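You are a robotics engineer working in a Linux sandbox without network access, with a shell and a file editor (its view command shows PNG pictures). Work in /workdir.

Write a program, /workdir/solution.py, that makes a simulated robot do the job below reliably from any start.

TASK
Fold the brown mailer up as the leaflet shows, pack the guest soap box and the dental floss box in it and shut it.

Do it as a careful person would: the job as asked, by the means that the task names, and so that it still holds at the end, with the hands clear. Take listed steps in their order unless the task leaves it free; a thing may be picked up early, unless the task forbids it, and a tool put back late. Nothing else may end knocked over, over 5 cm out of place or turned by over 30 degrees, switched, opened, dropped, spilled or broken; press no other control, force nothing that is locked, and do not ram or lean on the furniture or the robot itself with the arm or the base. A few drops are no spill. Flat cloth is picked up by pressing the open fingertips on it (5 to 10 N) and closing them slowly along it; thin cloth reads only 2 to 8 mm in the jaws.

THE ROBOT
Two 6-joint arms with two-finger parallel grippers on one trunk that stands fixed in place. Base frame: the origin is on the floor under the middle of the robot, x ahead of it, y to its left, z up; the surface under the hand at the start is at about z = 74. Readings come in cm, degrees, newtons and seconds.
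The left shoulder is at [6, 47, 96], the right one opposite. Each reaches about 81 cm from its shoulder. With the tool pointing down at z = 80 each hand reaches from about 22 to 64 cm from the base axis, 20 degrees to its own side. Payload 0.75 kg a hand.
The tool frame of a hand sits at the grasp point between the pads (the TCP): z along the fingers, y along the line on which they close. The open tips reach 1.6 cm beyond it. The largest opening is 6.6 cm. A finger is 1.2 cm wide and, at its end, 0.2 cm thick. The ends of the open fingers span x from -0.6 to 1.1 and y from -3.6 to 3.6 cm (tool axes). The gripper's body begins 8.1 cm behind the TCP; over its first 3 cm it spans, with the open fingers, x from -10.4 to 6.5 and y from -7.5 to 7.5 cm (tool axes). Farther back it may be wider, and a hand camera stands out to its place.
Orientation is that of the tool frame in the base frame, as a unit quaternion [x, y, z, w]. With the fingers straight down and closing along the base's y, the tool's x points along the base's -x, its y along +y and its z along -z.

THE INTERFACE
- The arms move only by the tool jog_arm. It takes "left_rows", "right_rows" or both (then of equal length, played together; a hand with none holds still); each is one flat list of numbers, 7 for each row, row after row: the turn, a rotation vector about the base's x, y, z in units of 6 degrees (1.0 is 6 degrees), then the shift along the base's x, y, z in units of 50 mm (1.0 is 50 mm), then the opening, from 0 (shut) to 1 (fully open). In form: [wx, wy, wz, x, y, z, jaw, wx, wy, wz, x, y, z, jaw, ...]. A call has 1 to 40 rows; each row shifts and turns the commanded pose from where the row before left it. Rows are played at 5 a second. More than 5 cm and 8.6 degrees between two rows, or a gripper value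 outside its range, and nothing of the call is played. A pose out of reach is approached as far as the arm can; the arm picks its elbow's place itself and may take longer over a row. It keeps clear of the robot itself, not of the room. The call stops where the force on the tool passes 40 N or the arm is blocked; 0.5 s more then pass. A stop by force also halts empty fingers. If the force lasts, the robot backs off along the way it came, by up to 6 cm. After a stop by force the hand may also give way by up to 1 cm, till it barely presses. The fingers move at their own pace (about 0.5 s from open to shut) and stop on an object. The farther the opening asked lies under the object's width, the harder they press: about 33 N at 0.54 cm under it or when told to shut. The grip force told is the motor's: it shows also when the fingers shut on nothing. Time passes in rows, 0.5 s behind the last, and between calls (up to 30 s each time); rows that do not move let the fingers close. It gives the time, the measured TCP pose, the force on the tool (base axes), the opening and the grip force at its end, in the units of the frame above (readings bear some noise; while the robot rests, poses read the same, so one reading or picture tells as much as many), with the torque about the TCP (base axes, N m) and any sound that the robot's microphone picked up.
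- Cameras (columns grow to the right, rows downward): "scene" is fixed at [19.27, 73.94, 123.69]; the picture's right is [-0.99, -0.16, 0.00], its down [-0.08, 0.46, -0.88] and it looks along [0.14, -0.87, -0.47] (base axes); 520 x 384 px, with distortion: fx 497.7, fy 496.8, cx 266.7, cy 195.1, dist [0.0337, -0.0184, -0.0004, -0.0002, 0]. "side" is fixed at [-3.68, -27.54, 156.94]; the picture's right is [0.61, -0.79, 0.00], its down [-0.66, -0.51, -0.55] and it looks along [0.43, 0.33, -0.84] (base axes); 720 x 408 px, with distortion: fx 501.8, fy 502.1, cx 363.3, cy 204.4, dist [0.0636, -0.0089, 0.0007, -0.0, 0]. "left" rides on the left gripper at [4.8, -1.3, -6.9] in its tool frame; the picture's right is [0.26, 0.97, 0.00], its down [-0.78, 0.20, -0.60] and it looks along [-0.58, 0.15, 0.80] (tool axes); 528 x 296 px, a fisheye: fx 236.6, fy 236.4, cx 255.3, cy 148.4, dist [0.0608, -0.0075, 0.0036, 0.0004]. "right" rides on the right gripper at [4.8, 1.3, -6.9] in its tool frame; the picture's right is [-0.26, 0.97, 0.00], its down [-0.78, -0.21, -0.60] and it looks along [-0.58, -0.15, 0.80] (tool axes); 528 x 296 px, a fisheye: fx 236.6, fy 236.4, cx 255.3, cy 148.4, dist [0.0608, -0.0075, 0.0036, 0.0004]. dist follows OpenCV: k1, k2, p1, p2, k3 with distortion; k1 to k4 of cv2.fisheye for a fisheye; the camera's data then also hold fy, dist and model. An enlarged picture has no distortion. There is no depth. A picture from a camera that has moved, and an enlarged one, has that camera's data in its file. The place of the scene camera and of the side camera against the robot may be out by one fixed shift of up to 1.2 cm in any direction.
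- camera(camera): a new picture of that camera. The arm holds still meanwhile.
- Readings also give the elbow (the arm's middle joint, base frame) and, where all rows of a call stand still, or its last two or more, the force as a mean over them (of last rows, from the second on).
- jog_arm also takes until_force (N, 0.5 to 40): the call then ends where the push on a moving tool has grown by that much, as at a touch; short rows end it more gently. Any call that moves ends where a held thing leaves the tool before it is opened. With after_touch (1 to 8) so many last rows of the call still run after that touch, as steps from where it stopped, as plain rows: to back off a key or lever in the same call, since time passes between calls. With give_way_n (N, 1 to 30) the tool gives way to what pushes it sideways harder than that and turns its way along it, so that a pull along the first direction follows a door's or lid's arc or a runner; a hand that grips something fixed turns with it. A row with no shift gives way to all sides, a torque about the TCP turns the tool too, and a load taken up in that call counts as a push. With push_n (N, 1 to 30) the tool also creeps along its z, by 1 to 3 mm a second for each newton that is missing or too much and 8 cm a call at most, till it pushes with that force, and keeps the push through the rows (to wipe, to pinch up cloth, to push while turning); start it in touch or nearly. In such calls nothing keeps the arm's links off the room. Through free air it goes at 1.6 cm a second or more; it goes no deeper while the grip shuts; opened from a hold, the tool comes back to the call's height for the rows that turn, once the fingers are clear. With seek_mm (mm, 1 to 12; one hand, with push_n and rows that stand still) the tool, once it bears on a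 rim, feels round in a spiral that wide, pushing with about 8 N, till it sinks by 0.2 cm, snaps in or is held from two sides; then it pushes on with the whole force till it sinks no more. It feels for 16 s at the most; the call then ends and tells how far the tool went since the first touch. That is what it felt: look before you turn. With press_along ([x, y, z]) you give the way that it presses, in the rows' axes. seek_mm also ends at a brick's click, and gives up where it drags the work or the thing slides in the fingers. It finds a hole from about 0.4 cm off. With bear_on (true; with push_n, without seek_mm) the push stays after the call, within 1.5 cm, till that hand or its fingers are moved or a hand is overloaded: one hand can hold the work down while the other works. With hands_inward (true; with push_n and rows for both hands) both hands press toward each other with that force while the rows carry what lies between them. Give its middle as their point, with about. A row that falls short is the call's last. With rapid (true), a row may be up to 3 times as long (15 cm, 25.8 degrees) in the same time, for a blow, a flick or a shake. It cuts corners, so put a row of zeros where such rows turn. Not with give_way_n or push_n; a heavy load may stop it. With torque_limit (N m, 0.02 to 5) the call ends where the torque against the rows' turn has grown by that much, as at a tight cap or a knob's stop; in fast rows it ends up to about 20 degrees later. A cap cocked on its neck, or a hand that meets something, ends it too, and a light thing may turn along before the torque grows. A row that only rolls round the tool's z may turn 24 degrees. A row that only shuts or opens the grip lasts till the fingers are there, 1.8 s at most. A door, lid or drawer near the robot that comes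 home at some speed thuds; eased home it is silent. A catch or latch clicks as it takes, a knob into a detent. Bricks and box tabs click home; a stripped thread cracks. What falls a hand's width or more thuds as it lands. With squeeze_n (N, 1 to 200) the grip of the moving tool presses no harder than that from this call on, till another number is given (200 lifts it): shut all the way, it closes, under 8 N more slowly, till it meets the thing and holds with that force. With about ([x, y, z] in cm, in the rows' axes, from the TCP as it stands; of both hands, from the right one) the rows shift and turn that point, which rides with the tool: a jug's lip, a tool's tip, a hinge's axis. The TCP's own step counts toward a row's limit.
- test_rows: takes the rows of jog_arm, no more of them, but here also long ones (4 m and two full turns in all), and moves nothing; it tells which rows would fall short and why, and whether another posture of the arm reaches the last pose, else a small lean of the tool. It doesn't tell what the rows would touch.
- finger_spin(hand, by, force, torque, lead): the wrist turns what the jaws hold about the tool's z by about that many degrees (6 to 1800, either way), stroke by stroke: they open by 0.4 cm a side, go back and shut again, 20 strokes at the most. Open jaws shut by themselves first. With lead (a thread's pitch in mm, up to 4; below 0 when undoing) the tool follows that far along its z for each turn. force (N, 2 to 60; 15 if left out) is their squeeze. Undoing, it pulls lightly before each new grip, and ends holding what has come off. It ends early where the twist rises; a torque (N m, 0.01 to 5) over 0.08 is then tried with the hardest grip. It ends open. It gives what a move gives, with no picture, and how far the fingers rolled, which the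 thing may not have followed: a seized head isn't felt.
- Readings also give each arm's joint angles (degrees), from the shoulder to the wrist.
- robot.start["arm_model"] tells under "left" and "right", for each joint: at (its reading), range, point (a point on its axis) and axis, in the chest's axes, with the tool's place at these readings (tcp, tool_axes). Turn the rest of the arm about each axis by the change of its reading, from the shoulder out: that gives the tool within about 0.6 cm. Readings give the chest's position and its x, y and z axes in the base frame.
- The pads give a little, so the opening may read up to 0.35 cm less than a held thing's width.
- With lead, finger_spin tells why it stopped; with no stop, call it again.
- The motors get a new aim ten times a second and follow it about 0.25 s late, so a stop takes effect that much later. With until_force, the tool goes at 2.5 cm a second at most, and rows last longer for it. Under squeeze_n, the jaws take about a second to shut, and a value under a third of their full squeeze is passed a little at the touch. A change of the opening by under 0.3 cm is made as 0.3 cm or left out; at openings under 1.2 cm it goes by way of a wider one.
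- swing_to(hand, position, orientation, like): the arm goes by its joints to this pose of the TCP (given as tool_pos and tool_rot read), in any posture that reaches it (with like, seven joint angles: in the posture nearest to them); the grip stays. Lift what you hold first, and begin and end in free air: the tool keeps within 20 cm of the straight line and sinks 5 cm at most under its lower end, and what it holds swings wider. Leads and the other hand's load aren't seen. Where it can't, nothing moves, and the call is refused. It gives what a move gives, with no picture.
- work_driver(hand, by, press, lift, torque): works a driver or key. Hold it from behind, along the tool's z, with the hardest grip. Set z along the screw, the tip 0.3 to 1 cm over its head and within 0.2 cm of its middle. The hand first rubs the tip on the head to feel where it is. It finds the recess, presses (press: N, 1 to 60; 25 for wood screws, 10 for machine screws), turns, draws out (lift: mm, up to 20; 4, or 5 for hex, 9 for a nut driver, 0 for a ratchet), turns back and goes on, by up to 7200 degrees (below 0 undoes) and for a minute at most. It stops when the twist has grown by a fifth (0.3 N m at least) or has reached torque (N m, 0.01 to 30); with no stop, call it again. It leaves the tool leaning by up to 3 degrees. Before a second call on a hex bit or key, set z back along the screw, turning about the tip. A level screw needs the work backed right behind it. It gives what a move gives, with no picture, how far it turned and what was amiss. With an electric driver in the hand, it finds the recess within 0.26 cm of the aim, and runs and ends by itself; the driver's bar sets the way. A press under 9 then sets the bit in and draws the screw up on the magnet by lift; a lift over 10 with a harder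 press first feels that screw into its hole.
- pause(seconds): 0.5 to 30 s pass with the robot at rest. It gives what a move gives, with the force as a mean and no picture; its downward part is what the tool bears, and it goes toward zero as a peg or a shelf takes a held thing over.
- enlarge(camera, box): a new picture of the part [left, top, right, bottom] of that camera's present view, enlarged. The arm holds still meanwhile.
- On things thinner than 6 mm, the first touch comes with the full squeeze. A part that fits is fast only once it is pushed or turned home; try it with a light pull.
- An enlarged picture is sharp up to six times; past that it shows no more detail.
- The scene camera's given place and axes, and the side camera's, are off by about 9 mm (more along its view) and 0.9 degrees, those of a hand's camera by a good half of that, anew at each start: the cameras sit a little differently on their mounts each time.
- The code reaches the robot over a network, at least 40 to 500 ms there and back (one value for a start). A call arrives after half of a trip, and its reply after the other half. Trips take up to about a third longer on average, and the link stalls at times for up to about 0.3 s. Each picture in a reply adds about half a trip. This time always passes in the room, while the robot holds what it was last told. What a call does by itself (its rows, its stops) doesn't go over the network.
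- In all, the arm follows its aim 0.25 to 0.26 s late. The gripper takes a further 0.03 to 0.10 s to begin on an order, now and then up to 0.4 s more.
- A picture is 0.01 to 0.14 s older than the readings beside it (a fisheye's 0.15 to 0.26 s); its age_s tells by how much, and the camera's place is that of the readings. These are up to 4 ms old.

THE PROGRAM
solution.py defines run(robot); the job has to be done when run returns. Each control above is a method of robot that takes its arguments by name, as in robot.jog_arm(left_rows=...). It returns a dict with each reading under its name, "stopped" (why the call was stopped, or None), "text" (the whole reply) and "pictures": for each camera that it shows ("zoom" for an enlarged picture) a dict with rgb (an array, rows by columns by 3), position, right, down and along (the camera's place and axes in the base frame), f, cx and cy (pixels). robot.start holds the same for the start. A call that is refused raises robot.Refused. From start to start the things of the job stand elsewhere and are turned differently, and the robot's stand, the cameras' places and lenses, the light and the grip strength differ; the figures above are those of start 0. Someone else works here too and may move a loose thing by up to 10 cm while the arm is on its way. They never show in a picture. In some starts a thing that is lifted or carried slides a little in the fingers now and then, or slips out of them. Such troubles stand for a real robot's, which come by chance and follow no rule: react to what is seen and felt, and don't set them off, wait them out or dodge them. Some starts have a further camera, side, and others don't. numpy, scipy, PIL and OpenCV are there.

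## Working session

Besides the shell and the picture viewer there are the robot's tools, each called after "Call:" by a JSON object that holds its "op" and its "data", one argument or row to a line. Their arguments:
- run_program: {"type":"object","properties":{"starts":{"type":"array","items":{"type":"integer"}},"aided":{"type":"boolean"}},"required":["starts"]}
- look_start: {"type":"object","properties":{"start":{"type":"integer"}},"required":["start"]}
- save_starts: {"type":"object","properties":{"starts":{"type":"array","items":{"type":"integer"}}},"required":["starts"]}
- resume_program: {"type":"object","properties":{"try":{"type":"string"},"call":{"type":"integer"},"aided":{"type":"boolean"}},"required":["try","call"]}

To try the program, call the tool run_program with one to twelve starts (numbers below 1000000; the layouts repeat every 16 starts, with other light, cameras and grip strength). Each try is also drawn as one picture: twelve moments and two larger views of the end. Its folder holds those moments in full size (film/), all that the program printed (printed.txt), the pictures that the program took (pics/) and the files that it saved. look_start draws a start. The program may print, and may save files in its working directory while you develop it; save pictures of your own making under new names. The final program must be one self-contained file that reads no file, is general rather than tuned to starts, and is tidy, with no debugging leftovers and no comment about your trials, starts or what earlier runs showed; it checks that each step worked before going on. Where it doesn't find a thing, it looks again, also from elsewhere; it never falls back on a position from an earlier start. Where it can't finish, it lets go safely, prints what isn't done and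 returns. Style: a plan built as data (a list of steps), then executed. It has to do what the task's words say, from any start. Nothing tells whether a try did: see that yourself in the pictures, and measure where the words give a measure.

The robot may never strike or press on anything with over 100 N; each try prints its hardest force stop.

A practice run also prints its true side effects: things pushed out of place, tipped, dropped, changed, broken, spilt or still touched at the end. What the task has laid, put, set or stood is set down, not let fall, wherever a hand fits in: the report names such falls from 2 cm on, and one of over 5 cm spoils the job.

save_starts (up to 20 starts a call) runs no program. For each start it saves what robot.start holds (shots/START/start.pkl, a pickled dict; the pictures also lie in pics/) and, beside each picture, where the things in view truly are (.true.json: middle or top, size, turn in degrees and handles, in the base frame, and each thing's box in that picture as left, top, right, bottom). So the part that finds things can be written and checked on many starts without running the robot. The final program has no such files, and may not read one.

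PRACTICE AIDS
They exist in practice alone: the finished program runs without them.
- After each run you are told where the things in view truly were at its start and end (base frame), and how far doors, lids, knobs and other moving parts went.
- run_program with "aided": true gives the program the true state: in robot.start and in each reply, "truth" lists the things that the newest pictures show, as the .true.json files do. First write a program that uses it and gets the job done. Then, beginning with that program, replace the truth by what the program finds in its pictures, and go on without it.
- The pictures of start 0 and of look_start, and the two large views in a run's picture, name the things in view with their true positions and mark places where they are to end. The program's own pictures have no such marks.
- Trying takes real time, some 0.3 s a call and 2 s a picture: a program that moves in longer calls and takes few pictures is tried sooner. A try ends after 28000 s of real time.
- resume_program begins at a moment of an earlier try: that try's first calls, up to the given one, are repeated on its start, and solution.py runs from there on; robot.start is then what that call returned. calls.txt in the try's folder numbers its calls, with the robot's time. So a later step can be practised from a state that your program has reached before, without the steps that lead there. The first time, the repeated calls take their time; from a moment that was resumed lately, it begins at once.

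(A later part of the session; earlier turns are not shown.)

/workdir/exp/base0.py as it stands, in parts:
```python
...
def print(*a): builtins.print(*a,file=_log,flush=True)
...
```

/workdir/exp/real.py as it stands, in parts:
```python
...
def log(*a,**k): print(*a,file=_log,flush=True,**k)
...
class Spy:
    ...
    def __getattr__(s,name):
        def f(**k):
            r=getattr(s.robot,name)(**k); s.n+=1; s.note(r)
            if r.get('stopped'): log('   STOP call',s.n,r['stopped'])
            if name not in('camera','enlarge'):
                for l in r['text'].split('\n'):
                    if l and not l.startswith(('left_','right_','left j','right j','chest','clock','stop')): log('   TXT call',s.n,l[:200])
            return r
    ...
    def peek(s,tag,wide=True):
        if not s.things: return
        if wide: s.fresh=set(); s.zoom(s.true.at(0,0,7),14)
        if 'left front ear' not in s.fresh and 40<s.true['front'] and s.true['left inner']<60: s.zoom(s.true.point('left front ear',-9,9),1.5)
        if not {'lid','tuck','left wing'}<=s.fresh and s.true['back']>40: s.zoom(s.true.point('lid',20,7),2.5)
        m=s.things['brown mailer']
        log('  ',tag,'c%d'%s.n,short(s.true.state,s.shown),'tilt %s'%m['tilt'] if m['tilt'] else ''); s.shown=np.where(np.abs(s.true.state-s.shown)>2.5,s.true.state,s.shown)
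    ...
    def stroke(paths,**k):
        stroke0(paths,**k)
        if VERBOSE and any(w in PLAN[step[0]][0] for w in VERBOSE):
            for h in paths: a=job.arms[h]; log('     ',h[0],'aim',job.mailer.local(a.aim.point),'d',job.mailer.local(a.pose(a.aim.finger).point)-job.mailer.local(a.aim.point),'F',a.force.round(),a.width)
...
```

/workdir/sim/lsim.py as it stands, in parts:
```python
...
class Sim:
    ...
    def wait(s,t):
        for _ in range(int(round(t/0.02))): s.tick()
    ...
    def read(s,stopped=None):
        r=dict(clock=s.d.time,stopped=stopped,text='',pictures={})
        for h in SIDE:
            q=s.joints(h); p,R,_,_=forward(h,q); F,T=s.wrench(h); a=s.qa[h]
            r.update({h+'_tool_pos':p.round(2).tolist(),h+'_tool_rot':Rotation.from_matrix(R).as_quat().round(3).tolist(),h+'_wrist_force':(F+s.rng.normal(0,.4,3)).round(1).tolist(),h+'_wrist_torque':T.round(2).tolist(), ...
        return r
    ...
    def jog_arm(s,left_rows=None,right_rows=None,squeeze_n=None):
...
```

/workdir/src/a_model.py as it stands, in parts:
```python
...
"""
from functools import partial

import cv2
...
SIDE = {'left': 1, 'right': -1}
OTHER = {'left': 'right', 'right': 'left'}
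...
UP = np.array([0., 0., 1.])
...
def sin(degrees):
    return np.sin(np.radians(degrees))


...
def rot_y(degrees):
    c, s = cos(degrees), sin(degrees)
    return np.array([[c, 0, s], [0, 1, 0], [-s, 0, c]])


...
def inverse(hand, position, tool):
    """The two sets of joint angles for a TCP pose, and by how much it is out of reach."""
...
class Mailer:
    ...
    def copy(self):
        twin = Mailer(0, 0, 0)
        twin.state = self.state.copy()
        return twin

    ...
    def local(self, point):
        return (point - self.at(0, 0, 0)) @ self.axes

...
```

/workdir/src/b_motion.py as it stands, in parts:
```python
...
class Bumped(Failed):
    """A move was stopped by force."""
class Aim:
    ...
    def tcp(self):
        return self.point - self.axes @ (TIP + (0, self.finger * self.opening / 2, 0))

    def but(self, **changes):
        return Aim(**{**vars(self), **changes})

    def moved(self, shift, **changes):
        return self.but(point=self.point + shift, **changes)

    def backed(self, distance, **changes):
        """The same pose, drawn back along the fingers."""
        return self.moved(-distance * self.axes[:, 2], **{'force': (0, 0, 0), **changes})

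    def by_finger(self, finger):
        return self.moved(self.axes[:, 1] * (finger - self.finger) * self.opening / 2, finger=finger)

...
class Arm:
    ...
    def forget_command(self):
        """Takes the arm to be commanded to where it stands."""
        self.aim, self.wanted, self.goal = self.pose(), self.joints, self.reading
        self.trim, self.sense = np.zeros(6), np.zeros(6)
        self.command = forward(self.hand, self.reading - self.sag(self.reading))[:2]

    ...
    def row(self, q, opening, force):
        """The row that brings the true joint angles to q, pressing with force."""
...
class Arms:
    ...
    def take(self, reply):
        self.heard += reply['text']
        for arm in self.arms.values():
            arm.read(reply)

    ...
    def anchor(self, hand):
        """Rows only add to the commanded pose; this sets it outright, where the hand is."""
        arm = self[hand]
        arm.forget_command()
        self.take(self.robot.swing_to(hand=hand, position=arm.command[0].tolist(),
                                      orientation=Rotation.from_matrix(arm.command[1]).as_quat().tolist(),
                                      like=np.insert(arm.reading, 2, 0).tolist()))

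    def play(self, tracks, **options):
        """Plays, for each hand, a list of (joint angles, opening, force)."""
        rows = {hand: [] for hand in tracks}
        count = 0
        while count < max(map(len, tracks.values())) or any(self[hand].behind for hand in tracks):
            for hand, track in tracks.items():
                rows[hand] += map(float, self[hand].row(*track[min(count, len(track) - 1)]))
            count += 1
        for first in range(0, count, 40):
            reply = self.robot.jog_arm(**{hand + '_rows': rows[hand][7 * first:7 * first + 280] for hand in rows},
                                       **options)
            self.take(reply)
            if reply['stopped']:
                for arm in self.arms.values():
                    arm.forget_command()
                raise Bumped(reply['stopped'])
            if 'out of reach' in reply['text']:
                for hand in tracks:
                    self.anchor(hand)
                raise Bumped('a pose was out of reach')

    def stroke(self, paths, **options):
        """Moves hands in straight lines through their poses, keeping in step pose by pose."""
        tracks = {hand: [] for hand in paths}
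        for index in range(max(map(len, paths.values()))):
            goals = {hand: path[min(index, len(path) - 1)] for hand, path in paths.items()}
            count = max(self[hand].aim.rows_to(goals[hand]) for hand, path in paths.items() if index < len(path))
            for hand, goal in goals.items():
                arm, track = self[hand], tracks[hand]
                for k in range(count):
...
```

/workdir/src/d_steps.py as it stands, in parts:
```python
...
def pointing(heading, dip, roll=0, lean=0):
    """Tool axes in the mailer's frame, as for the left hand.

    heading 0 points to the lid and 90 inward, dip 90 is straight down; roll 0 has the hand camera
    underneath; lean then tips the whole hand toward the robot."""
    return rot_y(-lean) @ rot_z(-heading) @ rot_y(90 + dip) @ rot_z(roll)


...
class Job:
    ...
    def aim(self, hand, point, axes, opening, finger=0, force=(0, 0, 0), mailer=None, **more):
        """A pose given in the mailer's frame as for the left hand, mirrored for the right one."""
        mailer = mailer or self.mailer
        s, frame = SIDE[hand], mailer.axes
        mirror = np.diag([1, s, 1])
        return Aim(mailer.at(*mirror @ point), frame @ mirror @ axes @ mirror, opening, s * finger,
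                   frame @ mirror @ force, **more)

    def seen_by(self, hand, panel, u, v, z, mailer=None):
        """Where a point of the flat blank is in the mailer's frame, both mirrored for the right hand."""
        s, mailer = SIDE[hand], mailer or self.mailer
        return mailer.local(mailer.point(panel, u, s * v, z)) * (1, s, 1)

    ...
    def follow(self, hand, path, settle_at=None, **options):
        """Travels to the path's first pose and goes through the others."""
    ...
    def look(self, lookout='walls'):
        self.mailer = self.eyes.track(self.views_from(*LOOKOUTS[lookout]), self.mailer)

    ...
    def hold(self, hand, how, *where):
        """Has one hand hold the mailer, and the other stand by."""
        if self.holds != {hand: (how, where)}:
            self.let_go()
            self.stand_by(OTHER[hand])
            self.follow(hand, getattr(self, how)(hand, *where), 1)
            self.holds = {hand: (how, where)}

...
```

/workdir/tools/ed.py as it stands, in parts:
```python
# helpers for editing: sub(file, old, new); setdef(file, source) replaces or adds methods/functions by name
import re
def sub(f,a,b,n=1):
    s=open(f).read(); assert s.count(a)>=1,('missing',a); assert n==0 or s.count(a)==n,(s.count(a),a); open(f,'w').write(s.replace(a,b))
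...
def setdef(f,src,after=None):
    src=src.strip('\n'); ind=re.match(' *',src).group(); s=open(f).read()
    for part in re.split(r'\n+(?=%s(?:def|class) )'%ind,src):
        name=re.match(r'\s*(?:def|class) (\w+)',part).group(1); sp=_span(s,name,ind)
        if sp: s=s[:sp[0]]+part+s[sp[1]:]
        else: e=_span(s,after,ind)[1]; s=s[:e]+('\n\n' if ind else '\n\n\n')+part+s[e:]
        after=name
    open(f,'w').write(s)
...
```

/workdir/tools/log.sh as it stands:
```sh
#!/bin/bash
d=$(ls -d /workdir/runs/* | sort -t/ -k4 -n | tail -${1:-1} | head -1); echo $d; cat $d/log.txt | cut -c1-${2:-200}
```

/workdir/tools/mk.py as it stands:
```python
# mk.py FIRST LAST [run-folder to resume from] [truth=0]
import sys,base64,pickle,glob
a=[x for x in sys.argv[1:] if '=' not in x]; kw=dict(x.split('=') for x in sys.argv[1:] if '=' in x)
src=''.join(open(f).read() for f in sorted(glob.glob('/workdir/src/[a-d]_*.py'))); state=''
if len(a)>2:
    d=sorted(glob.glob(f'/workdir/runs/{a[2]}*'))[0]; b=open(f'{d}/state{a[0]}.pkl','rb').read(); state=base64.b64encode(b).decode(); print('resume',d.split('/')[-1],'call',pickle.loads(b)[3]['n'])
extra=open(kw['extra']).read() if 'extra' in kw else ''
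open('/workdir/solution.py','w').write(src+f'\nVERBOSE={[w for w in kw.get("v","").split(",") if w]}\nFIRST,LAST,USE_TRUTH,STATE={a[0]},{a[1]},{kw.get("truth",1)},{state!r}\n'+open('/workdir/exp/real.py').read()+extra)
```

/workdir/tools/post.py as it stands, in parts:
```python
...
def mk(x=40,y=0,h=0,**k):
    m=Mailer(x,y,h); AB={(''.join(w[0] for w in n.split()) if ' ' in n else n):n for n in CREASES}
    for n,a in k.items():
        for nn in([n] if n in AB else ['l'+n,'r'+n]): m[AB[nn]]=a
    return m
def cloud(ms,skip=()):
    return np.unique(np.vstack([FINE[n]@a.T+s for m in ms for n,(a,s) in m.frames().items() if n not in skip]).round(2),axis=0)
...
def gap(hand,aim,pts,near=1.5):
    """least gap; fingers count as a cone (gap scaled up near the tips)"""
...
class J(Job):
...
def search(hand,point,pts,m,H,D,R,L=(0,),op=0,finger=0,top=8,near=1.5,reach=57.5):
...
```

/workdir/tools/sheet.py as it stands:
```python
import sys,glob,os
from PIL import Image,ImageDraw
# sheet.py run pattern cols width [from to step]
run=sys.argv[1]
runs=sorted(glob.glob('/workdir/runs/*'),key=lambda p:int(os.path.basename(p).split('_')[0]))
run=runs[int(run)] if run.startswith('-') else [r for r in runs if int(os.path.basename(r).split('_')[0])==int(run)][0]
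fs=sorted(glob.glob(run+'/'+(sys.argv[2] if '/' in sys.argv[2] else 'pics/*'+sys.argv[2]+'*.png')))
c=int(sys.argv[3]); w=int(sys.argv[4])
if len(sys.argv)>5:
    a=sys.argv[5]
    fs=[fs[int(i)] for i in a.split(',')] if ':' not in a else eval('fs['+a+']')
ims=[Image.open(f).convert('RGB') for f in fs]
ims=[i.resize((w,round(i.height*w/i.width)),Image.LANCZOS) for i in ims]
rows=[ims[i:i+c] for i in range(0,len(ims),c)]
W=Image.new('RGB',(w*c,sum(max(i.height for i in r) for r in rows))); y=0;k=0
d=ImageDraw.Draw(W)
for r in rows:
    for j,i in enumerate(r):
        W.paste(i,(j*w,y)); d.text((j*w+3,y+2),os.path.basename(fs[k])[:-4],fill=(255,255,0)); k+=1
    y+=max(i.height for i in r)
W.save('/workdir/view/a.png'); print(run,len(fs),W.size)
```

```bash
cd /workdir && tools/log.sh 2 170 | grep -v "err M.*| $"; tools/log.sh 1 170 | grep -v "err M.*| $"
```

```text
/workdir/runs/044_start1
0 ('survey',) t=0 call 0
   cal [ 33.   2. -24.] [ 32.67   1.16 -24.85] [ 32.8   1.  -24. ] (np.float64(0.8872472783825817),)
[[ 1.57 -0.08  0.21 -4.03 -0.59  3.69  0.01 -0.28 -0.31 -0.46 -0.34 -0.37]
 [-0.99 -0.   -0.22  1.79  1.57  0.65 -0.08 -0.16 -0.36  0.1  -0.13  0.09]]
1 ('drag', 33, -2, 0) t=27 call 31
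   look c35 M 32.8 1.0 -24.0 |  
2 ('flick_ear', 'left', 'back') t=40 call 38
   look c46 M 32.9 -1.3 -4.0 |  
3 ('flick_ear', 'right', 'back') t=62 call 52
   look c62 M 32.9 -1.4 -4.0 | lbe=15 
4 ('raise_wall', 'back') t=89 call 67
   look c72 M 32.8 -1.3 -4.0 | rbe=18 
   wait c79 M 33.1 -2.2 -1.0 | back=60 lbe=43 rbe=43 
5 ('raise_wall', 'back') t=122 call 81
   look c85 M 32.1 -1.8 -4.0 | back=29 lbe=23 rbe=23 
   wait c93 M 41.1 0.0 -1.0 | back=149 lbe=-35 rbe=-35 tilt 1
6 ('flick_ear', 'left', 'front') t=160 call 95
   look c105 M 41.1 0.2 -1.0 | back=83 lbe=-10 rbe=-10 
7 ('flick_ear', 'right', 'front') t=190 call 111
   look c122 M 41.1 0.3 -1.0 | lfe=17 
8 ('raise_wall', 'front') t=226 call 127
   look c133 M 41.1 0.4 -1.0 | rfe=16 
   wait c139 M 41.5 0.3 1.0 | front=61 back=80 lfe=42 rfe=42 
9 ('raise_wall', 'front') t=262 call 141
   look c146 M 41.6 0.2 1.0 | front=31 lfe=23 rfe=23 
   wait c154 M 41.2 -0.2 0.0 | front=149 lfe=-36 rfe=-36 tilt 1
10 ('fold_ear', 'right', 'front') t=300 call 156
   look c165 M 40.8 -0.2 0.0 | front=83 lfe=-11 rfe=-11 
   wait c171 M 40.8 -0.2 0.0 | rfe=145 
11 ('fold_ear', 'right', 'back') t=330 call 173
   look c178 M 40.8 -0.3 0.0 | rfe=86 
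   wait c184 M 40.8 -0.3 0.0 | rbe=148 
12 ('flick_side', 'right') t=352 call 186
   look c191 M 40.8 -0.3 0.0 | rbe=88 
13 ('fold_ear', 'left', 'front') t=371 call 196
   look c206 M 40.8 0.0 0.0 | ro=5 
      err M -0.1 0.2 -0.9 | ri=9
   wait c212 M 40.8 0.0 0.0 | lfe=144 
14 ('fold_ear', 'left', 'back') t=405 call 214
   look c219 M 40.8 0.0 0.0 | lfe=85 
   wait c226 M 40.8 0.0 0.0 | lbe=151 
15 ('flick_side', 'left') t=427 call 228
   look c233 M 40.8 0.0 0.0 | lbe=89 
   end c240 M 40.8 0.0 0.0 | lo=6 
/workdir/runs/044_start6
0 ('survey',) t=0 call 0
   cal [32. -5. -8.] [32.37 -5.15 -5.73] [32.1 -5.  -6. ] (np.float64(0.8678955453149002),)
[[-0.17 -0.12  0.15  1.23 -1.34 -0.17 -0.58  0.18  1.36 -0.09  0.55  0.01]
 [-0.77 -0.08 -0.11  1.23  0.13  3.96 -0.56  0.33 -0.53  0.02 -0.05  0.38]]
1 ('drag', 33, -2, 0) t=40 call 31
   look c35 M 32.1 -5.0 -6.0 |  
2 ('flick_ear', 'left', 'back') t=55 call 38
   look c47 M 32.9 -2.1 0.0 |  
3 ('flick_ear', 'right', 'back') t=84 call 53
   look c63 M 32.9 -2.2 0.0 | lbe=16 
4 ('raise_wall', 'back') t=116 call 68
   look c73 M 32.8 -2.2 0.0 | rbe=20 
   wait c80 M 32.8 -2.5 -1.0 | back=57 lbe=42 rbe=42 
5 ('raise_wall', 'back') t=155 call 82
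   look c86 M 32.4 -2.4 -2.0 | back=28 lbe=22 rbe=22 
   wait c94 M 40.9 -0.2 1.0 | back=148 lbe=-34 rbe=-35 
6 ('flick_ear', 'left', 'front') t=199 call 96
   look c106 M 41.0 -0.1 0.0 | back=83 lbe=-9 rbe=-9 
7 ('flick_ear', 'right', 'front') t=234 call 111
   look c121 M 41.0 -0.3 0.0 | lfe=19 
8 ('raise_wall', 'front') t=276 call 127
   look c133 M 40.9 -0.2 0.0 | rfe=18 
   wait c139 M 41.4 -0.6 2.0 | front=60 lfe=42 rfe=42 
9 ('raise_wall', 'front') t=319 call 141
   look c146 M 41.5 -0.7 1.0 | front=30 lfe=22 rfe=22 
   wait c153 M 41.2 0.1 -1.0 | front=148 lfe=-36 rfe=-35 
10 ('fold_ear', 'right', 'front') t=360 call 155
   look c164 M 40.6 0.0 0.0 | front=83 lfe=-11 rfe=-9 
      err M 0.3 -0.2 -0.1 | lfe=7
   wait c170 M 40.6 0.0 0.0 | rfe=143 
11 ('fold_ear', 'right', 'back') t=399 call 172
   look c177 M 40.6 0.0 0.0 | rfe=85 
   wait c184 M 40.6 0.0 0.0 | rbe=148 
12 ('flick_side', 'right') t=427 call 186
   look c191 M 40.6 0.0 0.0 | rbe=88 
   STOP call 195 stopped in row 6 (left hand): the force on the tool passed its limit at 46 N (the readings are from after the stop); the commanded pose is now the measur
  File "solution.py", line 425, in play
    raise Bumped(reply['stopped'])
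<run_path>.Bumped: stopped in row 6 (left hand): the force on the tool passed its limit at 46 N (the readings are from after the stop); the commanded pose is now the meas
```

```bash
cd /workdir && export OMP_NUM_THREADS=1 && cat > /tmp/p.py <<'EOF'
exec(open('/workdir/tools/post.py').read())
m=mk(41,0,0,back=81,front=84,be=87,fe=85); j=J(m); pts=cloud([m],skip=('left outer','left top','left inner','bottom','left front ear','left back ear'))
for roll,lean in((90,0),(90,8),(90,15),(-90,25),(-90,18)):
    print(roll,lean)
    for v,z,dip,op in((22,.6,48,0),(18,6,40,0),(10,11,45,0),(5,9.5,55,5),(3.7,6.3,70,5.8),(5.5,2.4,90,3.6),(8,1.6,90,1)):
        a=j.aim('left',(0,v,z),pointing(90,dip,roll,lean),op,1 if roll>0 else -1)
        print('  ',v,z,dip,[q.round() for q in inverse('left',a.tcp(),a.axes)[0]],'%.1f %d'%gap('left',a,pts),m.local(a.by_finger(-a.finger).point))
EOF
python3 /tmp/p.py | sed 's/array//g; s/  */ /g'
```

```text
90 0
 22 0.6 48 [([ 17., 35., 117., 75., 42., 133.]), ([ 17., 35., 117., -105., -42., -47.])] 1.7 7 [ 0. 22. 0.6]
 18 6 40 [([ 20., 30., 116., 79., 47., 135.]), ([ 20., 30., 116., -101., -47., -45.])] 6.2 7 [ 0. 18. 6.]
 10 11 45 [([ 32., 26., 106., 65., 41., 163.]), ([ 32., 26., 106., -115., -41., -17.])] 5.0 3 [ 0. 10. 11.]
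 5 9.5 55 [([ 39., 32., 97., 47., 38., -176.]), ([ 39., 32., 97., -133., -38., 4.])] 1.0 3 [0. 9.1 6.6]
 3.7 6.3 70 [([ 44., 38., 86., 21., 44., -150.]), ([ 44., 38., 86., -159., -44., 30.])] 0.6 3 [0. 9.2 4.3]
 5.5 2.4 90 [([ 49., 47., 70., 0., 62., -131.]), ([ 49., 47., 70., -180., -62., 49.])] 0.4 3 [0. 9.1 2.4]
 8 1.6 90 [([ 48., 47., 74., 0., 60., -132.]), ([ 48., 47., 74., -180., -60., 48.])] 0.4 3 [0. 9. 1.6]
90 8
 22 0.6 48 [([ 18., 34., 122., 87., 37., 116.]), ([ 18., 34., 122., -93., -37., -64.])] 1.4 7 [ 0. 22. 0.6]
 18 6 40 [([ 21., 29., 120., 88., 43., 121.]), ([ 21., 29., 120., -92., -43., -59.])] 5.8 7 [ 0. 18. 6.]
 10 11 45 [([ 34., 24., 110., 72., 34., 152.]), ([ 34., 24., 110., -108., -34., -28.])] 5.6 0 [ 0. 10. 11.]
 5 9.5 55 [([ 40., 29., 102., 49., 29., 178.]), ([ 40., 29., 102., -131., -29., -2.])] 1.9 3 [0.4 9.1 6.7]
 3.7 6.3 70 [([ 46., 35., 92., 15., 34., -146.]), ([ 46., 35., 92., -165., -34., 34.])] 1.4 3 [0.3 9.2 4.3]
 5.5 2.4 90 [([ 51., 44., 77., -8., 54., -124.]), ([ 51., 44., 77., 172., -54., 56.])] 1.5 3 [0. 9.1 2.4]
 8 1.6 90 [([ 51., 43., 80., -8., 51., -125.]), ([ 51., 43., 80., 172., -51., 55.])] 1.4 3 [0. 9. 1.6]
90 15
 22 0.6 48 [([ 19., 33., 126., 101., 35., 99.]), ([ 19., 33., 126., -79., -35., -81.])] 1.1 7 [ 0. 22. 0.6]
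 18 6 40 [([ 22., 28., 124., 98., 41., 107.]), ([ 22., 28., 124., -82., -41., -73.])] 5.5 7 [ 0. 18. 6.]
 10 11 45 [([ 35., 23., 114., 82., 28., 138.]), ([ 35., 23., 114., -98., -28., -42.])] 5.9 0 [ 0. 10. 11.]
 5 9.5 55 [([ 42., 28., 105., 54., 20., 170.]), ([ 42., 28., 105., -126., -20., -10.])] 2.7 3 [0.7 9.1 6.7]
 3.7 6.3 70 [([ 48., 33., 96., 6., 26., -139.]), ([ 48., 33., 96., -174., -26., 41.])] 1.9 3 [0.5 9.2 4.4]
 5.5 2.4 90 [([ 54., 42., 83., -16., 47., -116.]), ([ 54., 42., 83., 164., -47., 64.])] 1.8 1 [0. 9.1 2.4]
 8 1.6 90 [([ 53., 42., 86., -17., 45., -116.]), ([ 53., 42., 86., 163., -45., 64.])] 1.3 0 [0. 9. 1.6]
-90 25
 22 0.6 48 [([ 20., 33., 129., 120., 37., -104.]), ([ 20., 33., 129., -60., -37., 76.])] 1.0 7 [ 0. 22. 0.6]
 18 6 40 [([ 23., 28., 127., 112., 40., -92.]), ([ 23., 28., 127., -68., -40., 88.])] 5.5 7 [ 0. 18. 6.]
 10 11 45 [([ 37., 22., 118., 103., 23., -67.]), ([ 37., 22., 118., -77., -23., 113.])] 8.2 3 [ 0. 10. 11.]
 5 9.5 55 [([ 44., 27., 109., 75., 10., -35.]), ([ 44., 27., 109., -105., -10., 145.])] 4.1 0 [1.2 9.1 6.9]
 3.7 6.3 70 [([ 51., 32., 101., -18., 17., 62.]), ([ 51., 32., 101., 162., -17., -118.])] 1.7 4 [0.8 9.2 4.5]
 5.5 2.4 90 [([ 57., 41., 88., -32., 42., 79.]), ([ 57., 41., 88., 148., -42., -101.])] 1.0 4 [0. 9.1 2.4]
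 8 1.6 90 [([ 56., 40., 91., -34., 39., 80.]), ([ 56., 40., 91., 146., -39., -100.])] 0.9 1 [0. 9. 1.6]
-90 18
 22 0.6 48 [([ 19., 33., 126., 105., 35., -86.]), ([ 19., 33., 126., -75., -35., 94.])] 1.2 7 [ 0. 22. 0.6]
 18 6 40 [([ 22., 28., 124., 101., 40., -77.]), ([ 22., 28., 124., -79., -40., 103.])] 5.7 7 [ 0. 18. 6.]
 10 11 45 [([ 35., 22., 114., 86., 27., -47.]), ([ 35., 22., 114., -94., -27., 133.])] 5.6 0 [ 0. 10. 11.]
 5 9.5 55 [([ 42., 28., 106., 57., 18., -14.]), ([ 42., 28., 106., -123., -18., 166.])] 4.0 5 [0.9 9.1 6.8]
 3.7 6.3 70 [([49., 33., 97., 1., 23., 44.]), ([ 49., 33., 97., -179., -23., -136.])] 0.9 4 [0.6 9.2 4.4]
 5.5 2.4 90 [([ 54., 42., 83., -20., 46., 67.]), ([ 54., 42., 83., 160., -46., -113.])] -0.4 4 [0. 9.1 2.4]
 8 1.6 90 [([ 53., 41., 86., -21., 43., 68.]), ([ 53., 41., 86., 159., -43., -112.])] -0.4 4 [0. 9. 1.6]
```

```bash
cd /workdir && export OMP_NUM_THREADS=1 && tools/e <<'EOF'
setdef(D,'''
    def roll_side(self, hand, *hold):
        self.hold(OTHER[hand], *hold)
        self.look()
        shape = self.mailer.copy()

        def at(v, z, dip, lean, opening=0, **more):
            axes = pointing(90, dip, -90) @ rot_y(-lean)
            return self.aim(hand, (-0.6, v, z), axes, opening, -1, **{'pace': 0.8, **more})

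        def on(outer, curl, dip, lean=25, backed=True):
            top = min(0.75 * curl, 85)
            shape[hand + ' outer'], shape[hand + ' top'], shape[hand + ' inner'] = outer, top, curl - top
            _, v, z = self.seen_by(hand, hand + ' inner', 0, 15.31 + 4.0, -0.1, shape)
            return at(v, z, dip, lean, max(2.5, (9.25 - v) / sin(dip)) if backed else 0)

        path = [at(24, 4, 48, 5), at(22.3, 0.6, 48, 5), at(20.6, 0.6, 48, 5), at(20, 1.8, 45, 5),
                *(on(outer, outer / 8, dip, 5, False) for outer, dip in [(20, 40), (40, 40), (58, 48), (72, 62)]),
                on(86, 22, 74, 12), on(90, 45, 76, 20), on(90, 68, 76), on(90, 90, 76), on(90, 110, 80),
                on(90, 130, 86), on(90, 148, 90)]
        pinch = path[-1].by_finger(SIDE[hand]).moved(-0.6 * UP)
        path += [pinch.but(opening=1.2, rows=6), at(8.35, 1.9, 90, 25, 0.3, rows=3), at(8.35, 1.9, 90, 25, 0.3, rows=3)]
        self.follow(hand, path, 1)
        self.arms.wait(2)
        free = at(7.2, 2.3, 90, 25, 2.6, rows=3)
        self.arms.stroke({hand: [free, free.backed(7), at(12, 11, 80, 15, 2.6, pace=3)]})
        for name in ('outer', 'top', 'inner'):
            self.mailer[f'{hand} {name}'] = 90
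''')
EOF
time python3 sim/dev.py 16 17 init=back=82,front=84,be=88,fe=85,o=6,x=41 film=12 view=180,10 half=15 at=0,8,7 t=5,45
```

```text
16 ('roll_side', 'left', 'clamp', 'front') t=38 M 39.4 -1.2 0 | front=86 back=82 lbe=88 lfe=85 lo=51 lt=47 li=58 rbe=87 rfe=85 ro=4
     max  lo=90 lt=85 li=104 |     front/Rf 94N@12; L inner/Lf 39N@21; R front ear/Rf 44N@28; L outer/Lf 35N@30; L top/Lf 1N@36
17 ('roll_side', 'right', 'clamp', 'front') t=76 M 40.1 -2.2 -3 | front=79 back=83 lbe=89 lfe=93 lo=66 lt=42 li=72 rbe=88 rfe=87 ro=53 rt=38 ri=67
     max  front=92 back=92 lbe=142 lo=79 lt=52 li=85 ro=90 rt=72 ri=116 |     front/Rf 8N@38; L inner/Lf 67N@45; front/Lf 90N@48; R inner/Rf 32N@58; R outer/Rf 33N@66; R top/Rf 2N@74
real	0m9.570s
user	0m9.449s
sys	0m0.058s
```

View /workdir/view/a.png

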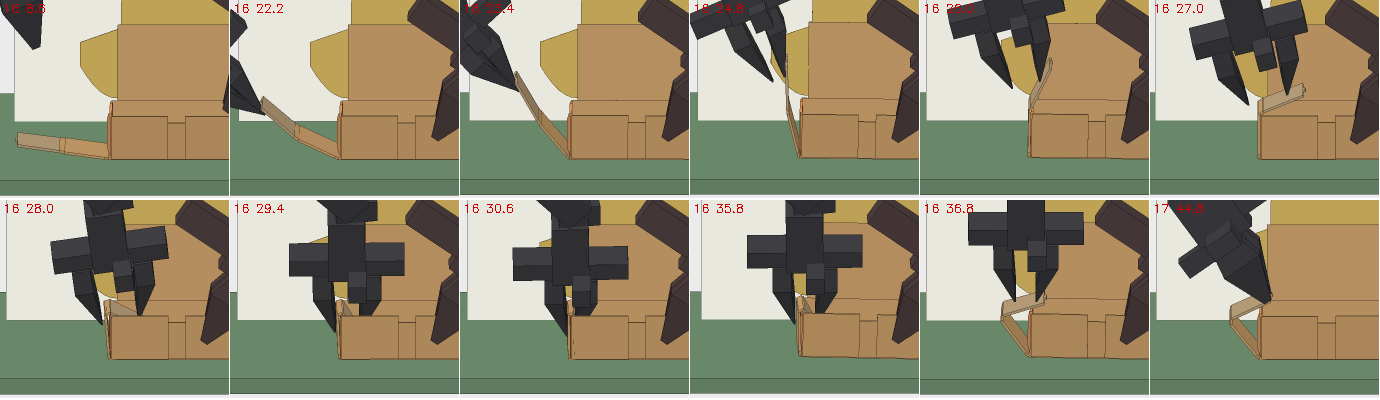

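```bash
cd /workdir && python3 tools/mk.py 16 16 044_start1 v=roll,slow
```

```text
resume 044_start1 call 238
```

Call:
{"op": "resume_program", "data": {
  "try": "044_start1",
  "call": 238,
  "aided": true
}}

```text
start 1: the program ran to its end; ended at 487 s after 53 calls; force stops 0; side effects: order box front is still touched; order box left inner is still touched; picture: runs/045_start1/film.png
truly, at the start (base frame, cm): brown mailer middle [32.8, 1.0, 74.1], turned -114.0 degrees; guest soap box middle [45.9, 35.8, 74.9], turned 141.0 degrees; brown mailer inside top [33.2, 0.8, 74.3], turned -114.0 degrees; dental floss box middle [29.4, -27.3, 74.8], turned 27.0 degrees; brown mailer left front ear middle [30.0, 14.0, 74.1], turned to -0.0 degrees (shut 90.0, open 0.0); brown mailer left outer wall middle [37.7, 11.7, 74.1], turned to -0.0 degrees (shut 90.0, open 0.0); brown mailer right wall top middle [26.6, -12.7, 74.1], turned to -0.0 degrees (shut 90.0, open 0.0); brown mailer left wall top middle [39.0, 14.6, 74.1], turned to -0.0 degrees (shut 90.0, open 0.0); brown mailer right inner wall middle [25.3, -15.5, 74.1], turned to -0.0 degrees (shut 90.0, open 0.0); brown mailer right outer wall middle [27.9, -9.7, 74.1], turned to -0.0 degrees (shut 90.0, open 0.0); brown mailer left inner wall middle [40.3, 17.5, 74.1], turned to -0.0 degrees (shut 90.0, open 0.0); brown mailer right front ear middle [21.1, -5.5, 74.1], turned to -0.0 degrees (shut 90.0, open 0.0); brown mailer right back ear middle [35.5, -12.1, 74.1], turned to 0.0 degrees (shut 90.0, open 0.0); brown mailer front wall middle [25.5, 4.3, 74.1], turned to 0.0 degrees (shut 90.0, open 0.0); brown mailer left back ear middle [44.4, 7.5, 74.1], turned to 0.0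 degrees (shut 90.0, open 0.0); brown mailer right lid wing middle [43.3, -14.6, 74.1], turned to 0.0 degrees (shut 90.0, open 0.0)
truly, at the end (base frame, cm): brown mailer middle [41.0, -0.1, 74.1], turned -91.0 degrees; guest soap box middle [45.9, 35.8, 74.9], turned 141.0 degrees; brown mailer inside top [41.4, -0.1, 74.3], turned -91.0 degrees; dental floss box middle [29.4, -27.3, 74.8], turned 27.0 degrees; brown mailer left inner wall middle [41.2, 8.0, 77.4], turned to 106.4 degrees (shut 90.0, open 0.0); brown mailer left outer wall middle [41.2, 8.7, 77.1], turned to 89.7 degrees (shut 90.0, open 0.0); brown mailer left wall top middle [41.2, 8.4, 80.1], turned to 70.6 degrees (shut 90.0, open 0.0); brown mailer left front ear middle [37.9, 8.5, 77.1], turned to 89.4 degrees (shut 90.0, open 0.0); brown mailer front wall middle [35.6, 0.0, 77.0], turned to 83.2 degrees (shut 90.0, open 0.0); brown mailer left back ear middle [44.4, 8.4, 77.1], turned to 89.4 degrees (shut 90.0, open 0.0); brown mailer right front ear middle [37.7, -8.7, 77.1], turned to 85.5 degrees (shut 90.0, open 0.0); brown mailer left lid wing middle [47.6, 9.6, 84.9], turned to 1.1 degrees (shut 90.0, open 0.0); brown mailer right back ear middle [44.2, -8.7, 77.1], turned to 87.4 degrees (shut 90.0, open 0.0); brown mailer right outer wall middle [40.9, -11.8, 74.4], turned to 5.3 degrees (shut 90.0, open 0.0); brown mailer back wall middle [46.5, -0.2, 77.0], turned to 83.2 degrees (shut 90.0, open 0.0); brown mailer right wall top middle [40.8, -15.1, 74.7], turned to 0.9 degrees (shut 90.0, open 0.0)
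truly, parts that move: brown mailer left front ear turns from 90 (shut) to 0 (open) degrees: -0 at the start, -35.9 to 144 on the way, 89.4 at the end; brown mailer left outer wall turns from 90 (shut) to 0 (open) degrees: -0 at the start, -0 to 90.6 on the way, 89.7 at the end; brown mailer right wall top turns from 90 (shut) to 0 (open) degrees: -0 at the start, -0 to 0.9 on the way, 0.9 at the end; brown mailer left wall top turns from 90 (shut) to 0 (open) degrees: -0 at the start, -0 to 85 on the way, 70.6 at the end; brown mailer right inner wall turns from 90 (shut) to 0 (open) degrees: -0 at the start, -0 to 1 on the way, 1 at the end; brown mailer right outer wall turns from 90 (shut) to 0 (open) degrees: -0 at the start, -0 to 5.3 on the way, 5.3 at the end; brown mailer left inner wall turns from 90 (shut) to 0 (open) degrees: -0 at the start, -0 to 106.4 on the way, 106.4 at the end; brown mailer right front ear turns from 90 (shut) to 0 (open) degrees: -0 at the start, -36.4 to 144.9 on the way, 85.5 at the end
```

```bash
cd /workdir && tools/log.sh 1 170 | grep -v "err M.*| $"
```

```text
/workdir/runs/045_start1
16 ('roll_side', 'left', 'clamp', 'front') t=446 call 239
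      r aim [-0.71 -5.    8.62] d [-0.1  -0.08 -0.44] F [ 4.  6. -5.] 0.0
      r aim [-5.53 -3.6   3.53] d [-0.11 -0.25  0.05] F [-4. -5.  4.] 3.0
      r aim [-5.53 -3.6   3.53] d [ 0.01 -0.07  0.1 ] F [-4. -6.  3.] 3.0
      r aim [-5.53 -3.6   3.53] d [0.06 0.14 0.05] F [-4. -6. 18.] 0.19
   look c249 M 41.0 -0.1 0.0 | front=84 back=81 lbe=89 lfe=85 lo=6 rbe=87 rfe=86 ro=5 
      err M -0.2 0.3 -0.9 | li=9
      l aim [-0.6 22.3  0.6] d [ 0.03 -0.07  0.2 ] F [-5.  3.  4.] 0.0
      l aim [-0.6 20.6  0.6] d [0.14 0.17 0.04] F [-6.  4.  3.] 0.0
   x c254 M 41.0 -0.1 0.0 |  
      l aim [-0.6 20.   1.8] d [0.24 0.52 0.02] F [ 6.  1. -6.] 0.0
   x c257 M 41.0 -0.1 -1.0 | lo=10 
      l aim [-0.6  18.7   3.69] d [0.35 0.93 0.04] F [ 5.  4. -4.] 0.0
   x c260 M 41.0 -0.1 -1.0 | lt=12 li=12 
      l aim [-0.6  16.77  7.01] d [0.32 0.39 0.06] F [ 0.  2. -6.] 0.0
   x c263 M 41.0 -0.1 -1.0 | lo=29 
      l aim [-0.6  14.1   9.21] d [ 0.07  0.18 -0.  ] F [ 0.  1. -5.] 0.0
   x c266 M 41.0 -0.1 -1.0 | lo=52 lt=9 li=9 
      l aim [-0.6  11.62 10.25] d [-0.03  0.06  0.05] F [-6.  5.  1.] 0.0
   x c269 M 41.0 -0.1 -1.0 | lo=69 
      l aim [-0.6   8.08 10.49] d [-0.04  0.13  0.09] F [-6.  6.  1.] 2.46
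   x c272 M 41.0 -0.1 -1.0 | lfe=90 lo=90 lt=7 li=6 
      l aim [-0.6   5.79  9.53] d [0.1  0.2  0.11] F [ 1. -0.  4.] 3.59
   x c275 M 41.0 -0.1 -1.0 | lt=30 li=13 
      l aim [-0.6   4.68  8.12] d [ 0.11 -0.02  0.39] F [ 2. -1.  4.] 4.75
   x c278 M 41.0 -0.1 -1.0 | lbe=92 lfe=92 lt=52 
      l aim [-0.6   4.19  6.47] d [0.03 0.02 0.42] F [-4.  6.  4.] 5.08
   x c281 M 41.0 -0.1 -1.0 | lt=72 
      l aim [-0.6   4.3   4.92] d [ 0.12 -0.15  0.53] F [-4.  7.  5.] 5.05
   x c284 M 41.0 -0.1 -1.0 | lt=78 li=28 
      l aim [-0.6   4.92  3.64] d [ 0.19 -0.22  0.6 ] F [-4.  6.  5.] 4.32
   x c287 M 41.0 -0.1 -1.0 | lt=82 li=43 
      l aim [-0.6   5.81  2.76] d [ 0.17 -0.28  0.64] F [-4.  5.  3.] 3.46
   x c290 M 41.1 -0.1 -1.0 | lfe=90 lt=85 li=57 
   STOP call 291 stopped in row 6 (left hand): the held thing left the tool; the commanded pose is now the measured one
  File "solution.py", line 425, in play
    raise Bumped(reply['stopped'])
<run_path>.Bumped: stopped in row 6 (left hand): the held thing left the tool; the commanded pose is now the measured one
```

```bash
cd /workdir && tail -3 runs/045_start1/calls.txt | cut -c1-600; ls runs/045_start1 runs/045_start1/film; python3 tools/sheet.py -1 zoom 4 340 -8:
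```

```text
289 484.7 s enlarge
290 484.8 s enlarge
291 487.4 s jog_arm
runs/045_start1:
calls.txt
film
film.png
log.txt
pics
printed.txt
solution.py
views.pkl

runs/045_start1/film:
00_0s.png
01_24s.png
02_44s.png
03_74s.png
04_100s.png
05_132s.png
06_162s.png
07_215s.png
08_271s.png
09_349s.png
10_410s.png
11_487s.png
/workdir/runs/045_start1 8 (1360, 504)
```

View /workdir/runs/045_start1/film.png

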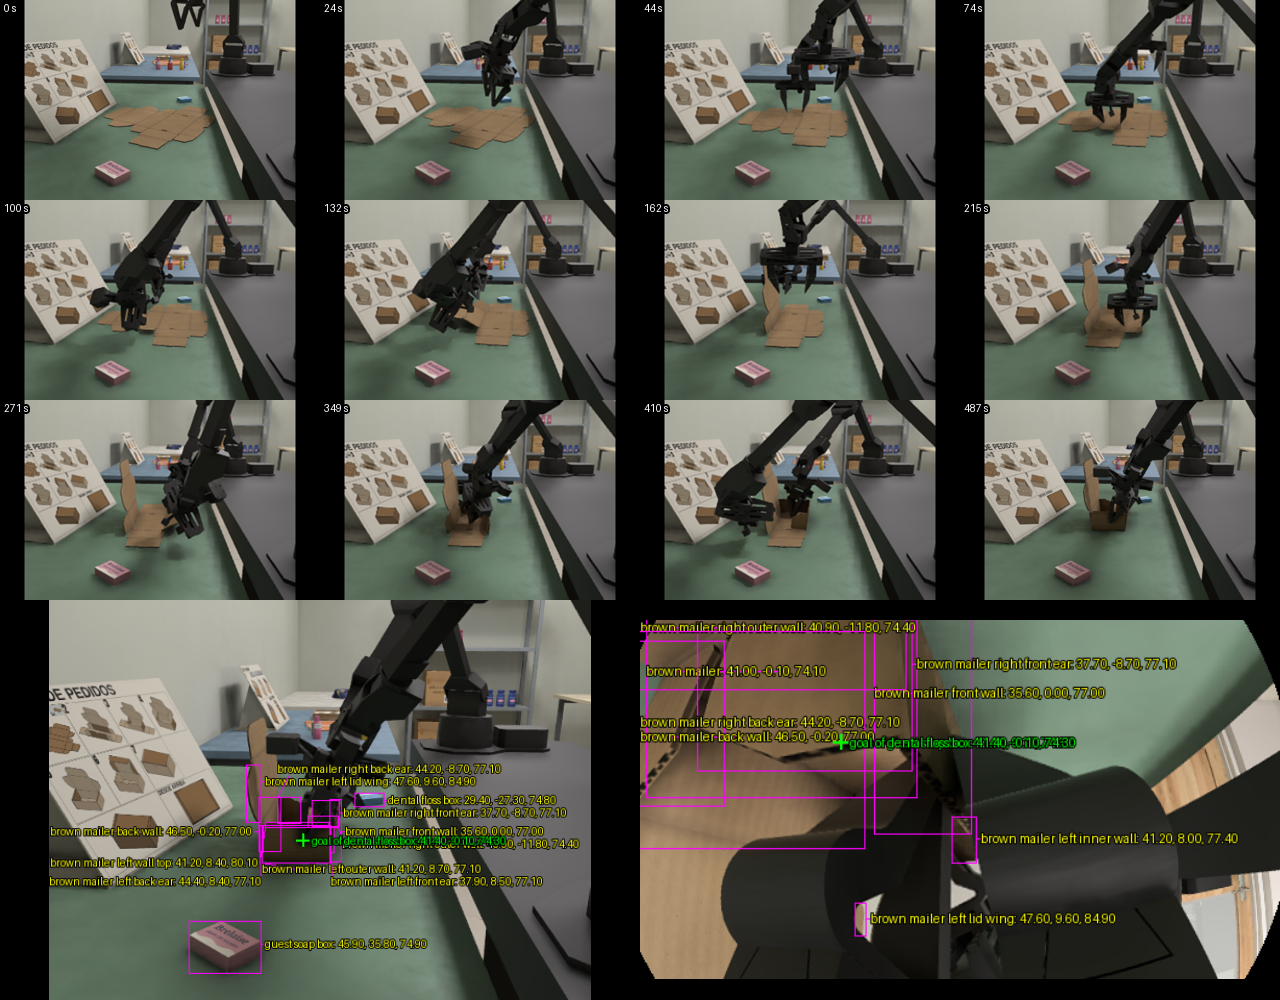

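```bash
cd /workdir && export OMP_NUM_THREADS=1 && tools/e <<'EOF'
sub(M,"from functools import partial\n","import re\n")
setdef(B,'''
    def play(self, tracks, **options):
        """Plays, for each hand, a list of (joint angles, opening, force)."""
        done = 0
        while done < max(map(len, tracks.values())) or any(self[hand].behind for hand in tracks):
            rows, count = {hand + '_rows': [] for hand in tracks}, 0
            while count < 40 and (done + count < max(map(len, tracks.values()))
                                  or any(self[hand].behind for hand in tracks)):
                for hand, track in tracks.items():
                    rows[hand + '_rows'] += map(float, self[hand].row(*track[min(done + count, len(track) - 1)]))
                count += 1
            reply = self.robot.jog_arm(**rows, **options)
            self.take(reply)
            if reply['stopped']:
                meant = {hand: (arm.aim, arm.wanted) for hand, arm in self.arms.items()}
                for arm in self.arms.values():
                    arm.forget_command()
                if 'left the tool' not in reply['stopped']:
                    raise Bumped(reply['stopped'])
                count = min(count, int(re.search(r'row (\\d+)|$', reply['stopped'])[1] or count))
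                for hand, (aim, wanted) in meant.items():
                    self[hand].aim = aim
                    tracks.setdefault(hand, [(wanted, aim.opening, aim.force)])
            elif 'out of reach' in reply['text']:
                for hand in tracks:
                    self.anchor(hand)
                raise Bumped('a pose was out of reach')
            done += count
''')
sub('exp/real.py',"log('   STOP call',s.n,r['stopped'])","log('   STOP call',s.n,r['stopped'],[k for k in r if not k.startswith(('left','right','chest'))])")
EOF
python3 tools/mk.py 16 17 044_start1 v=roll
```

```text
resume 044_start1 call 238
```

Call:
{"op": "resume_program", "data": {
  "try": "044_start1",
  "call": 238,
  "aided": true
}}

```text
start 1: the program ran to its end; ended at 499 s after 31 calls; force stops 0; side effects: order box front is still touched; order box left inner is still touched; picture: runs/046_start1/film.png
truly, at the start (base frame, cm): brown mailer middle [32.8, 1.0, 74.1], turned -114.0 degrees; guest soap box middle [45.9, 35.8, 74.9], turned 141.0 degrees; brown mailer inside top [33.2, 0.8, 74.3], turned -114.0 degrees; dental floss box middle [29.4, -27.3, 74.8], turned 27.0 degrees; brown mailer left front ear middle [30.0, 14.0, 74.1], turned to -0.0 degrees (shut 90.0, open 0.0); brown mailer left outer wall middle [37.7, 11.7, 74.1], turned to -0.0 degrees (shut 90.0, open 0.0); brown mailer right wall top middle [26.6, -12.7, 74.1], turned to -0.0 degrees (shut 90.0, open 0.0); brown mailer left wall top middle [39.0, 14.6, 74.1], turned to -0.0 degrees (shut 90.0, open 0.0); brown mailer right inner wall middle [25.3, -15.5, 74.1], turned to -0.0 degrees (shut 90.0, open 0.0); brown mailer right outer wall middle [27.9,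 -9.7, 74.1], turned to -0.0 degrees (shut 90.0, open 0.0); brown mailer left inner wall middle [40.3, 17.5, 74.1], turned to -0.0 degrees (shut 90.0, open 0.0); brown mailer right front ear middle [21.1, -5.5, 74.1], turned to -0.0 degrees (shut 90.0, open 0.0); brown mailer right back ear middle [35.5, -12.1, 74.1], turned to 0.0 degrees (shut 90.0, open 0.0); brown mailer front wall middle [25.5, 4.3, 74.1], turned to 0.0 degrees (shut 90.0, open 0.0); brown mailer left back ear middle [44.4, 7.5, 74.1], turned to 0.0 degrees (shut 90.0, open 0.0); brown mailer right lid wing middle [43.3, -14.6, 74.1], turned to 0.0 degrees (shut 90.0, open 0.0)
truly, at the end (base frame, cm): brown mailer middle [39.6, -0.9, 74.1], turned -106.0 degrees; guest soap box middle [45.9, 35.8, 74.9], turned 141.0 degrees; brown mailer inside top [40.0, -1.0, 74.3], turned -106.0 degrees; dental floss box middle [29.4, -27.3, 74.8], turned 27.0 degrees; brown mailer front wall middle [34.0, 0.8, 76.9], turned to 74.7 degrees (shut 90.0, open 0.0); brown mailer left front ear middle [38.6, 8.9, 77.4], turned to 75.0 degrees (shut 90.0, open 0.0); brown mailer left inner wall middle [42.4, 8.6, 80.5], turned to 62.4 degrees (shut 90.0, open 0.0); brown mailer left outer wall middle [42.6, 9.4, 76.4], turned to 50.7 degrees (shut 90.0, open 0.0); brown mailer right lid wing middle [43.7, -12.3, 84.8], turned to 0.2 degrees (shut 90.0, open 0.0); brown mailer left wall top middle [43.1, 11.1, 79.0], turned to 42.8 degrees (shut 90.0, open 0.0); brown mailer left back ear middle [45.3, 6.4, 77.3], turned to 87.9 degrees (shut 90.0, open 0.0); brown mailer back wall middle [45.1, -2.5, 77.0], turned to 79.5 degrees (shut 90.0, open 0.0); brown mailer right front ear middle [33.6, -8.1, 77.4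], turned to 85.1 degrees (shut 90.0, open 0.0); brown mailer lid middle [46.5, -2.9, 84.8], turned to -0.3 degrees (shut 90.0, open 0.0); brown mailer right back ear middle [40.5, -10.1, 77.3], turned to 87.1 degrees (shut 90.0, open 0.0); brown mailer left lid wing middle [49.2, 6.5, 84.8], turned to 1.1 degrees (shut 90.0, open 0.0)
truly, parts that move: brown mailer left front ear turns from 90 (shut) to 0 (open) degrees: -0 at the start, -0 to 97.6 on the way, 75 at the end; brown mailer left outer wall turns from 90 (shut) to 0 (open) degrees: -0 at the start, -0 to 90.4 on the way, 50.7 at the end; brown mailer right wall top turns from 90 (shut) to 0 (open) degrees: -0 at the start, -0 to 0.9 on the way, 0.9 at the end; brown mailer left wall top turns from 90 (shut) to 0 (open) degrees: -0 at the start, -0 to 78 on the way, 42.8 at the end; brown mailer right inner wall turns from 90 (shut) to 0 (open) degrees: -0 at the start, -0 to 1 on the way, 0.8 at the end; brown mailer right outer wall turns from 90 (shut) to 0 (open) degrees: -0 at the start, -0 to 5.3 on the way, 5.3 at the end; brown mailer left inner wall turns from 90 (shut) to 0 (open) degrees: -0 at the start, -0 to 107.6 on the way, 62.4 at the end; brown mailer right front ear turns from 90 (shut) to 0 (open) degrees: -0 at the start, -0 to 85.5 on the way, 85.1 at the end
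```

```bash
cd /workdir && tools/log.sh 1 250 | grep -v "err M.*| $"
```

```text
/workdir/runs/046_start1
16 ('roll_side', 'left', 'clamp', 'front') t=446 call 239
      r aim [-0.71 -5.    8.62] d [-0.1  -0.08 -0.44] F [ 4.  6. -5.] 0.0
      r aim [-5.53 -3.6   3.53] d [-0.19 -0.24  0.09] F [-4. -5.  4.] 3.0
      r aim [-5.53 -3.6   3.53] d [-0.01 -0.    0.09] F [-4. -5.  3.] 3.0
      r aim [-5.53 -3.6   3.53] d [-0.02  0.22  0.02] F [-4. -5. 17.] 0.19
   look c249 M 40.9 0.0 0.0 | front=83 back=81 lbe=89 lfe=85 lo=6 rbe=87 rfe=86 ro=5 
      err M -0.2 0.2 -0.8 | li=9
      l aim [-0.6 22.3  0.6] d [ 0.03 -0.08  0.13] F [-6.  2.  4.] 0.0
      l aim [-0.6   8.35  1.9 ] d [ 0.16 -0.54  1.04] F [-9. 13. 14.] 0.86
   wait c256 M 41.0 -0.2 -1.0 | lfe=90 lo=90 lt=73 li=108 
      l aim [-0.6 12.  11. ] d [-0.05  0.01  0.04] F [ 7. -6. -3.] 2.65
17 ('roll_side', 'right', 'clamp', 'front') t=486 call 258
      r aim [-6.08 -7.14 10.35] d [-0.06  0.06 -0.1 ] F [ 4.  6. -5.] 3.02
      l aim [-5.55  3.6   3.53] d [ 0.09 -0.42  0.91] F [-6.  7. 12.] 3.02
      l aim [-5.55  3.6   3.53] d [ 0.09 -0.56  0.83] F [-5.  4. 15.] 3.02
      l aim [-5.55  3.6   3.53] d [ 0.01 -0.5   0.75] F [-2. -1. 15.] 3.08
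      l aim [-5.55  3.6   3.53] d [-0.12  0.7  -1.03] F [ 1. -1. 17.] 0.57
   look c269 M 39.6 -0.9 -16.0 | front=75 lfe=75 lo=51 lt=43 li=62 
guess M 40.7 0.2 -0.8 | front=83 back=81 lbe=89 lfe=85 lo=90 lt=90 li=90 rbe=87 rfe=86 ro=5
  File "solution.py", line 1128, in track
    if spy.things and np.abs(guess.state-spy.true.state)[3:].max()>GIVE_UP: log('guess',short(guess.state)); raise Failed('not as expected')
<run_path>.Failed: not as expected
```

```bash
cd /workdir && export OMP_NUM_THREADS=1 && tools/e <<'EOF'
sub(D,"def on(outer, curl, dip, lean=25, backed=True):","def on(outer, curl, dip, lean=25, backed=True, radius=4.0):")
sub(D,"15.31 + 4.0, -0.1, shape)\n            return at(v, z, dip, lean, max(2.5, (9.25 - v) / sin(dip)) if backed else 0)","15.31 + radius, -0.1, shape)\n            return at(v, z, dip, lean, max(2.5 * (curl < 90), (9.15 - v) / sin(dip)) if backed else 0)")
sub(D,"""on(90, 130, 86), on(90, 148, 90)]
        pinch = path[-1].by_finger(SIDE[hand]).moved(-0.6 * UP)
        path += [pinch.but(opening=1.2, rows=6), at(8.35, 1.9, 90, 25, 0.3, rows=3), at(8.35, 1.9, 90, 25, 0.3, rows=3)]
""","""on(90, 130, 86), on(90, 148, 90, radius=4.3), on(90, 160, 90, radius=4.8), on(90, 170, 90, radius=5.2), on(90, 178, 90, radius=5.6)]
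        path += [at(8.0, 0.1, 90, 25, 0.95, rows=3), at(8.35, 0.1, 90, 25, 0.3, rows=3)]
""")
EOF
cat > exp/x.py <<'EOF'

def slow_follow(self, hand, path, settle_at=None, **options):
    if len(path)<10: return follow0(self,hand,path,settle_at,**options)
    follow0(self,hand,path[:-6],settle_at)
    for a in path[-6:]:
        self.arms.heard=''
        self.arms.stroke({hand: [a]}, **options); self.arms.robot.peek('x'); self.arms.robot.camera(camera=OTHER[hand])
    log(self.arms.heard[-1500:])
follow0=Job.follow; Job.follow=slow_follow
EOF
python3 tools/mk.py 16 16 044_start1 v=roll extra=exp/x.py
```

```text
resume 044_start1 call 238
```

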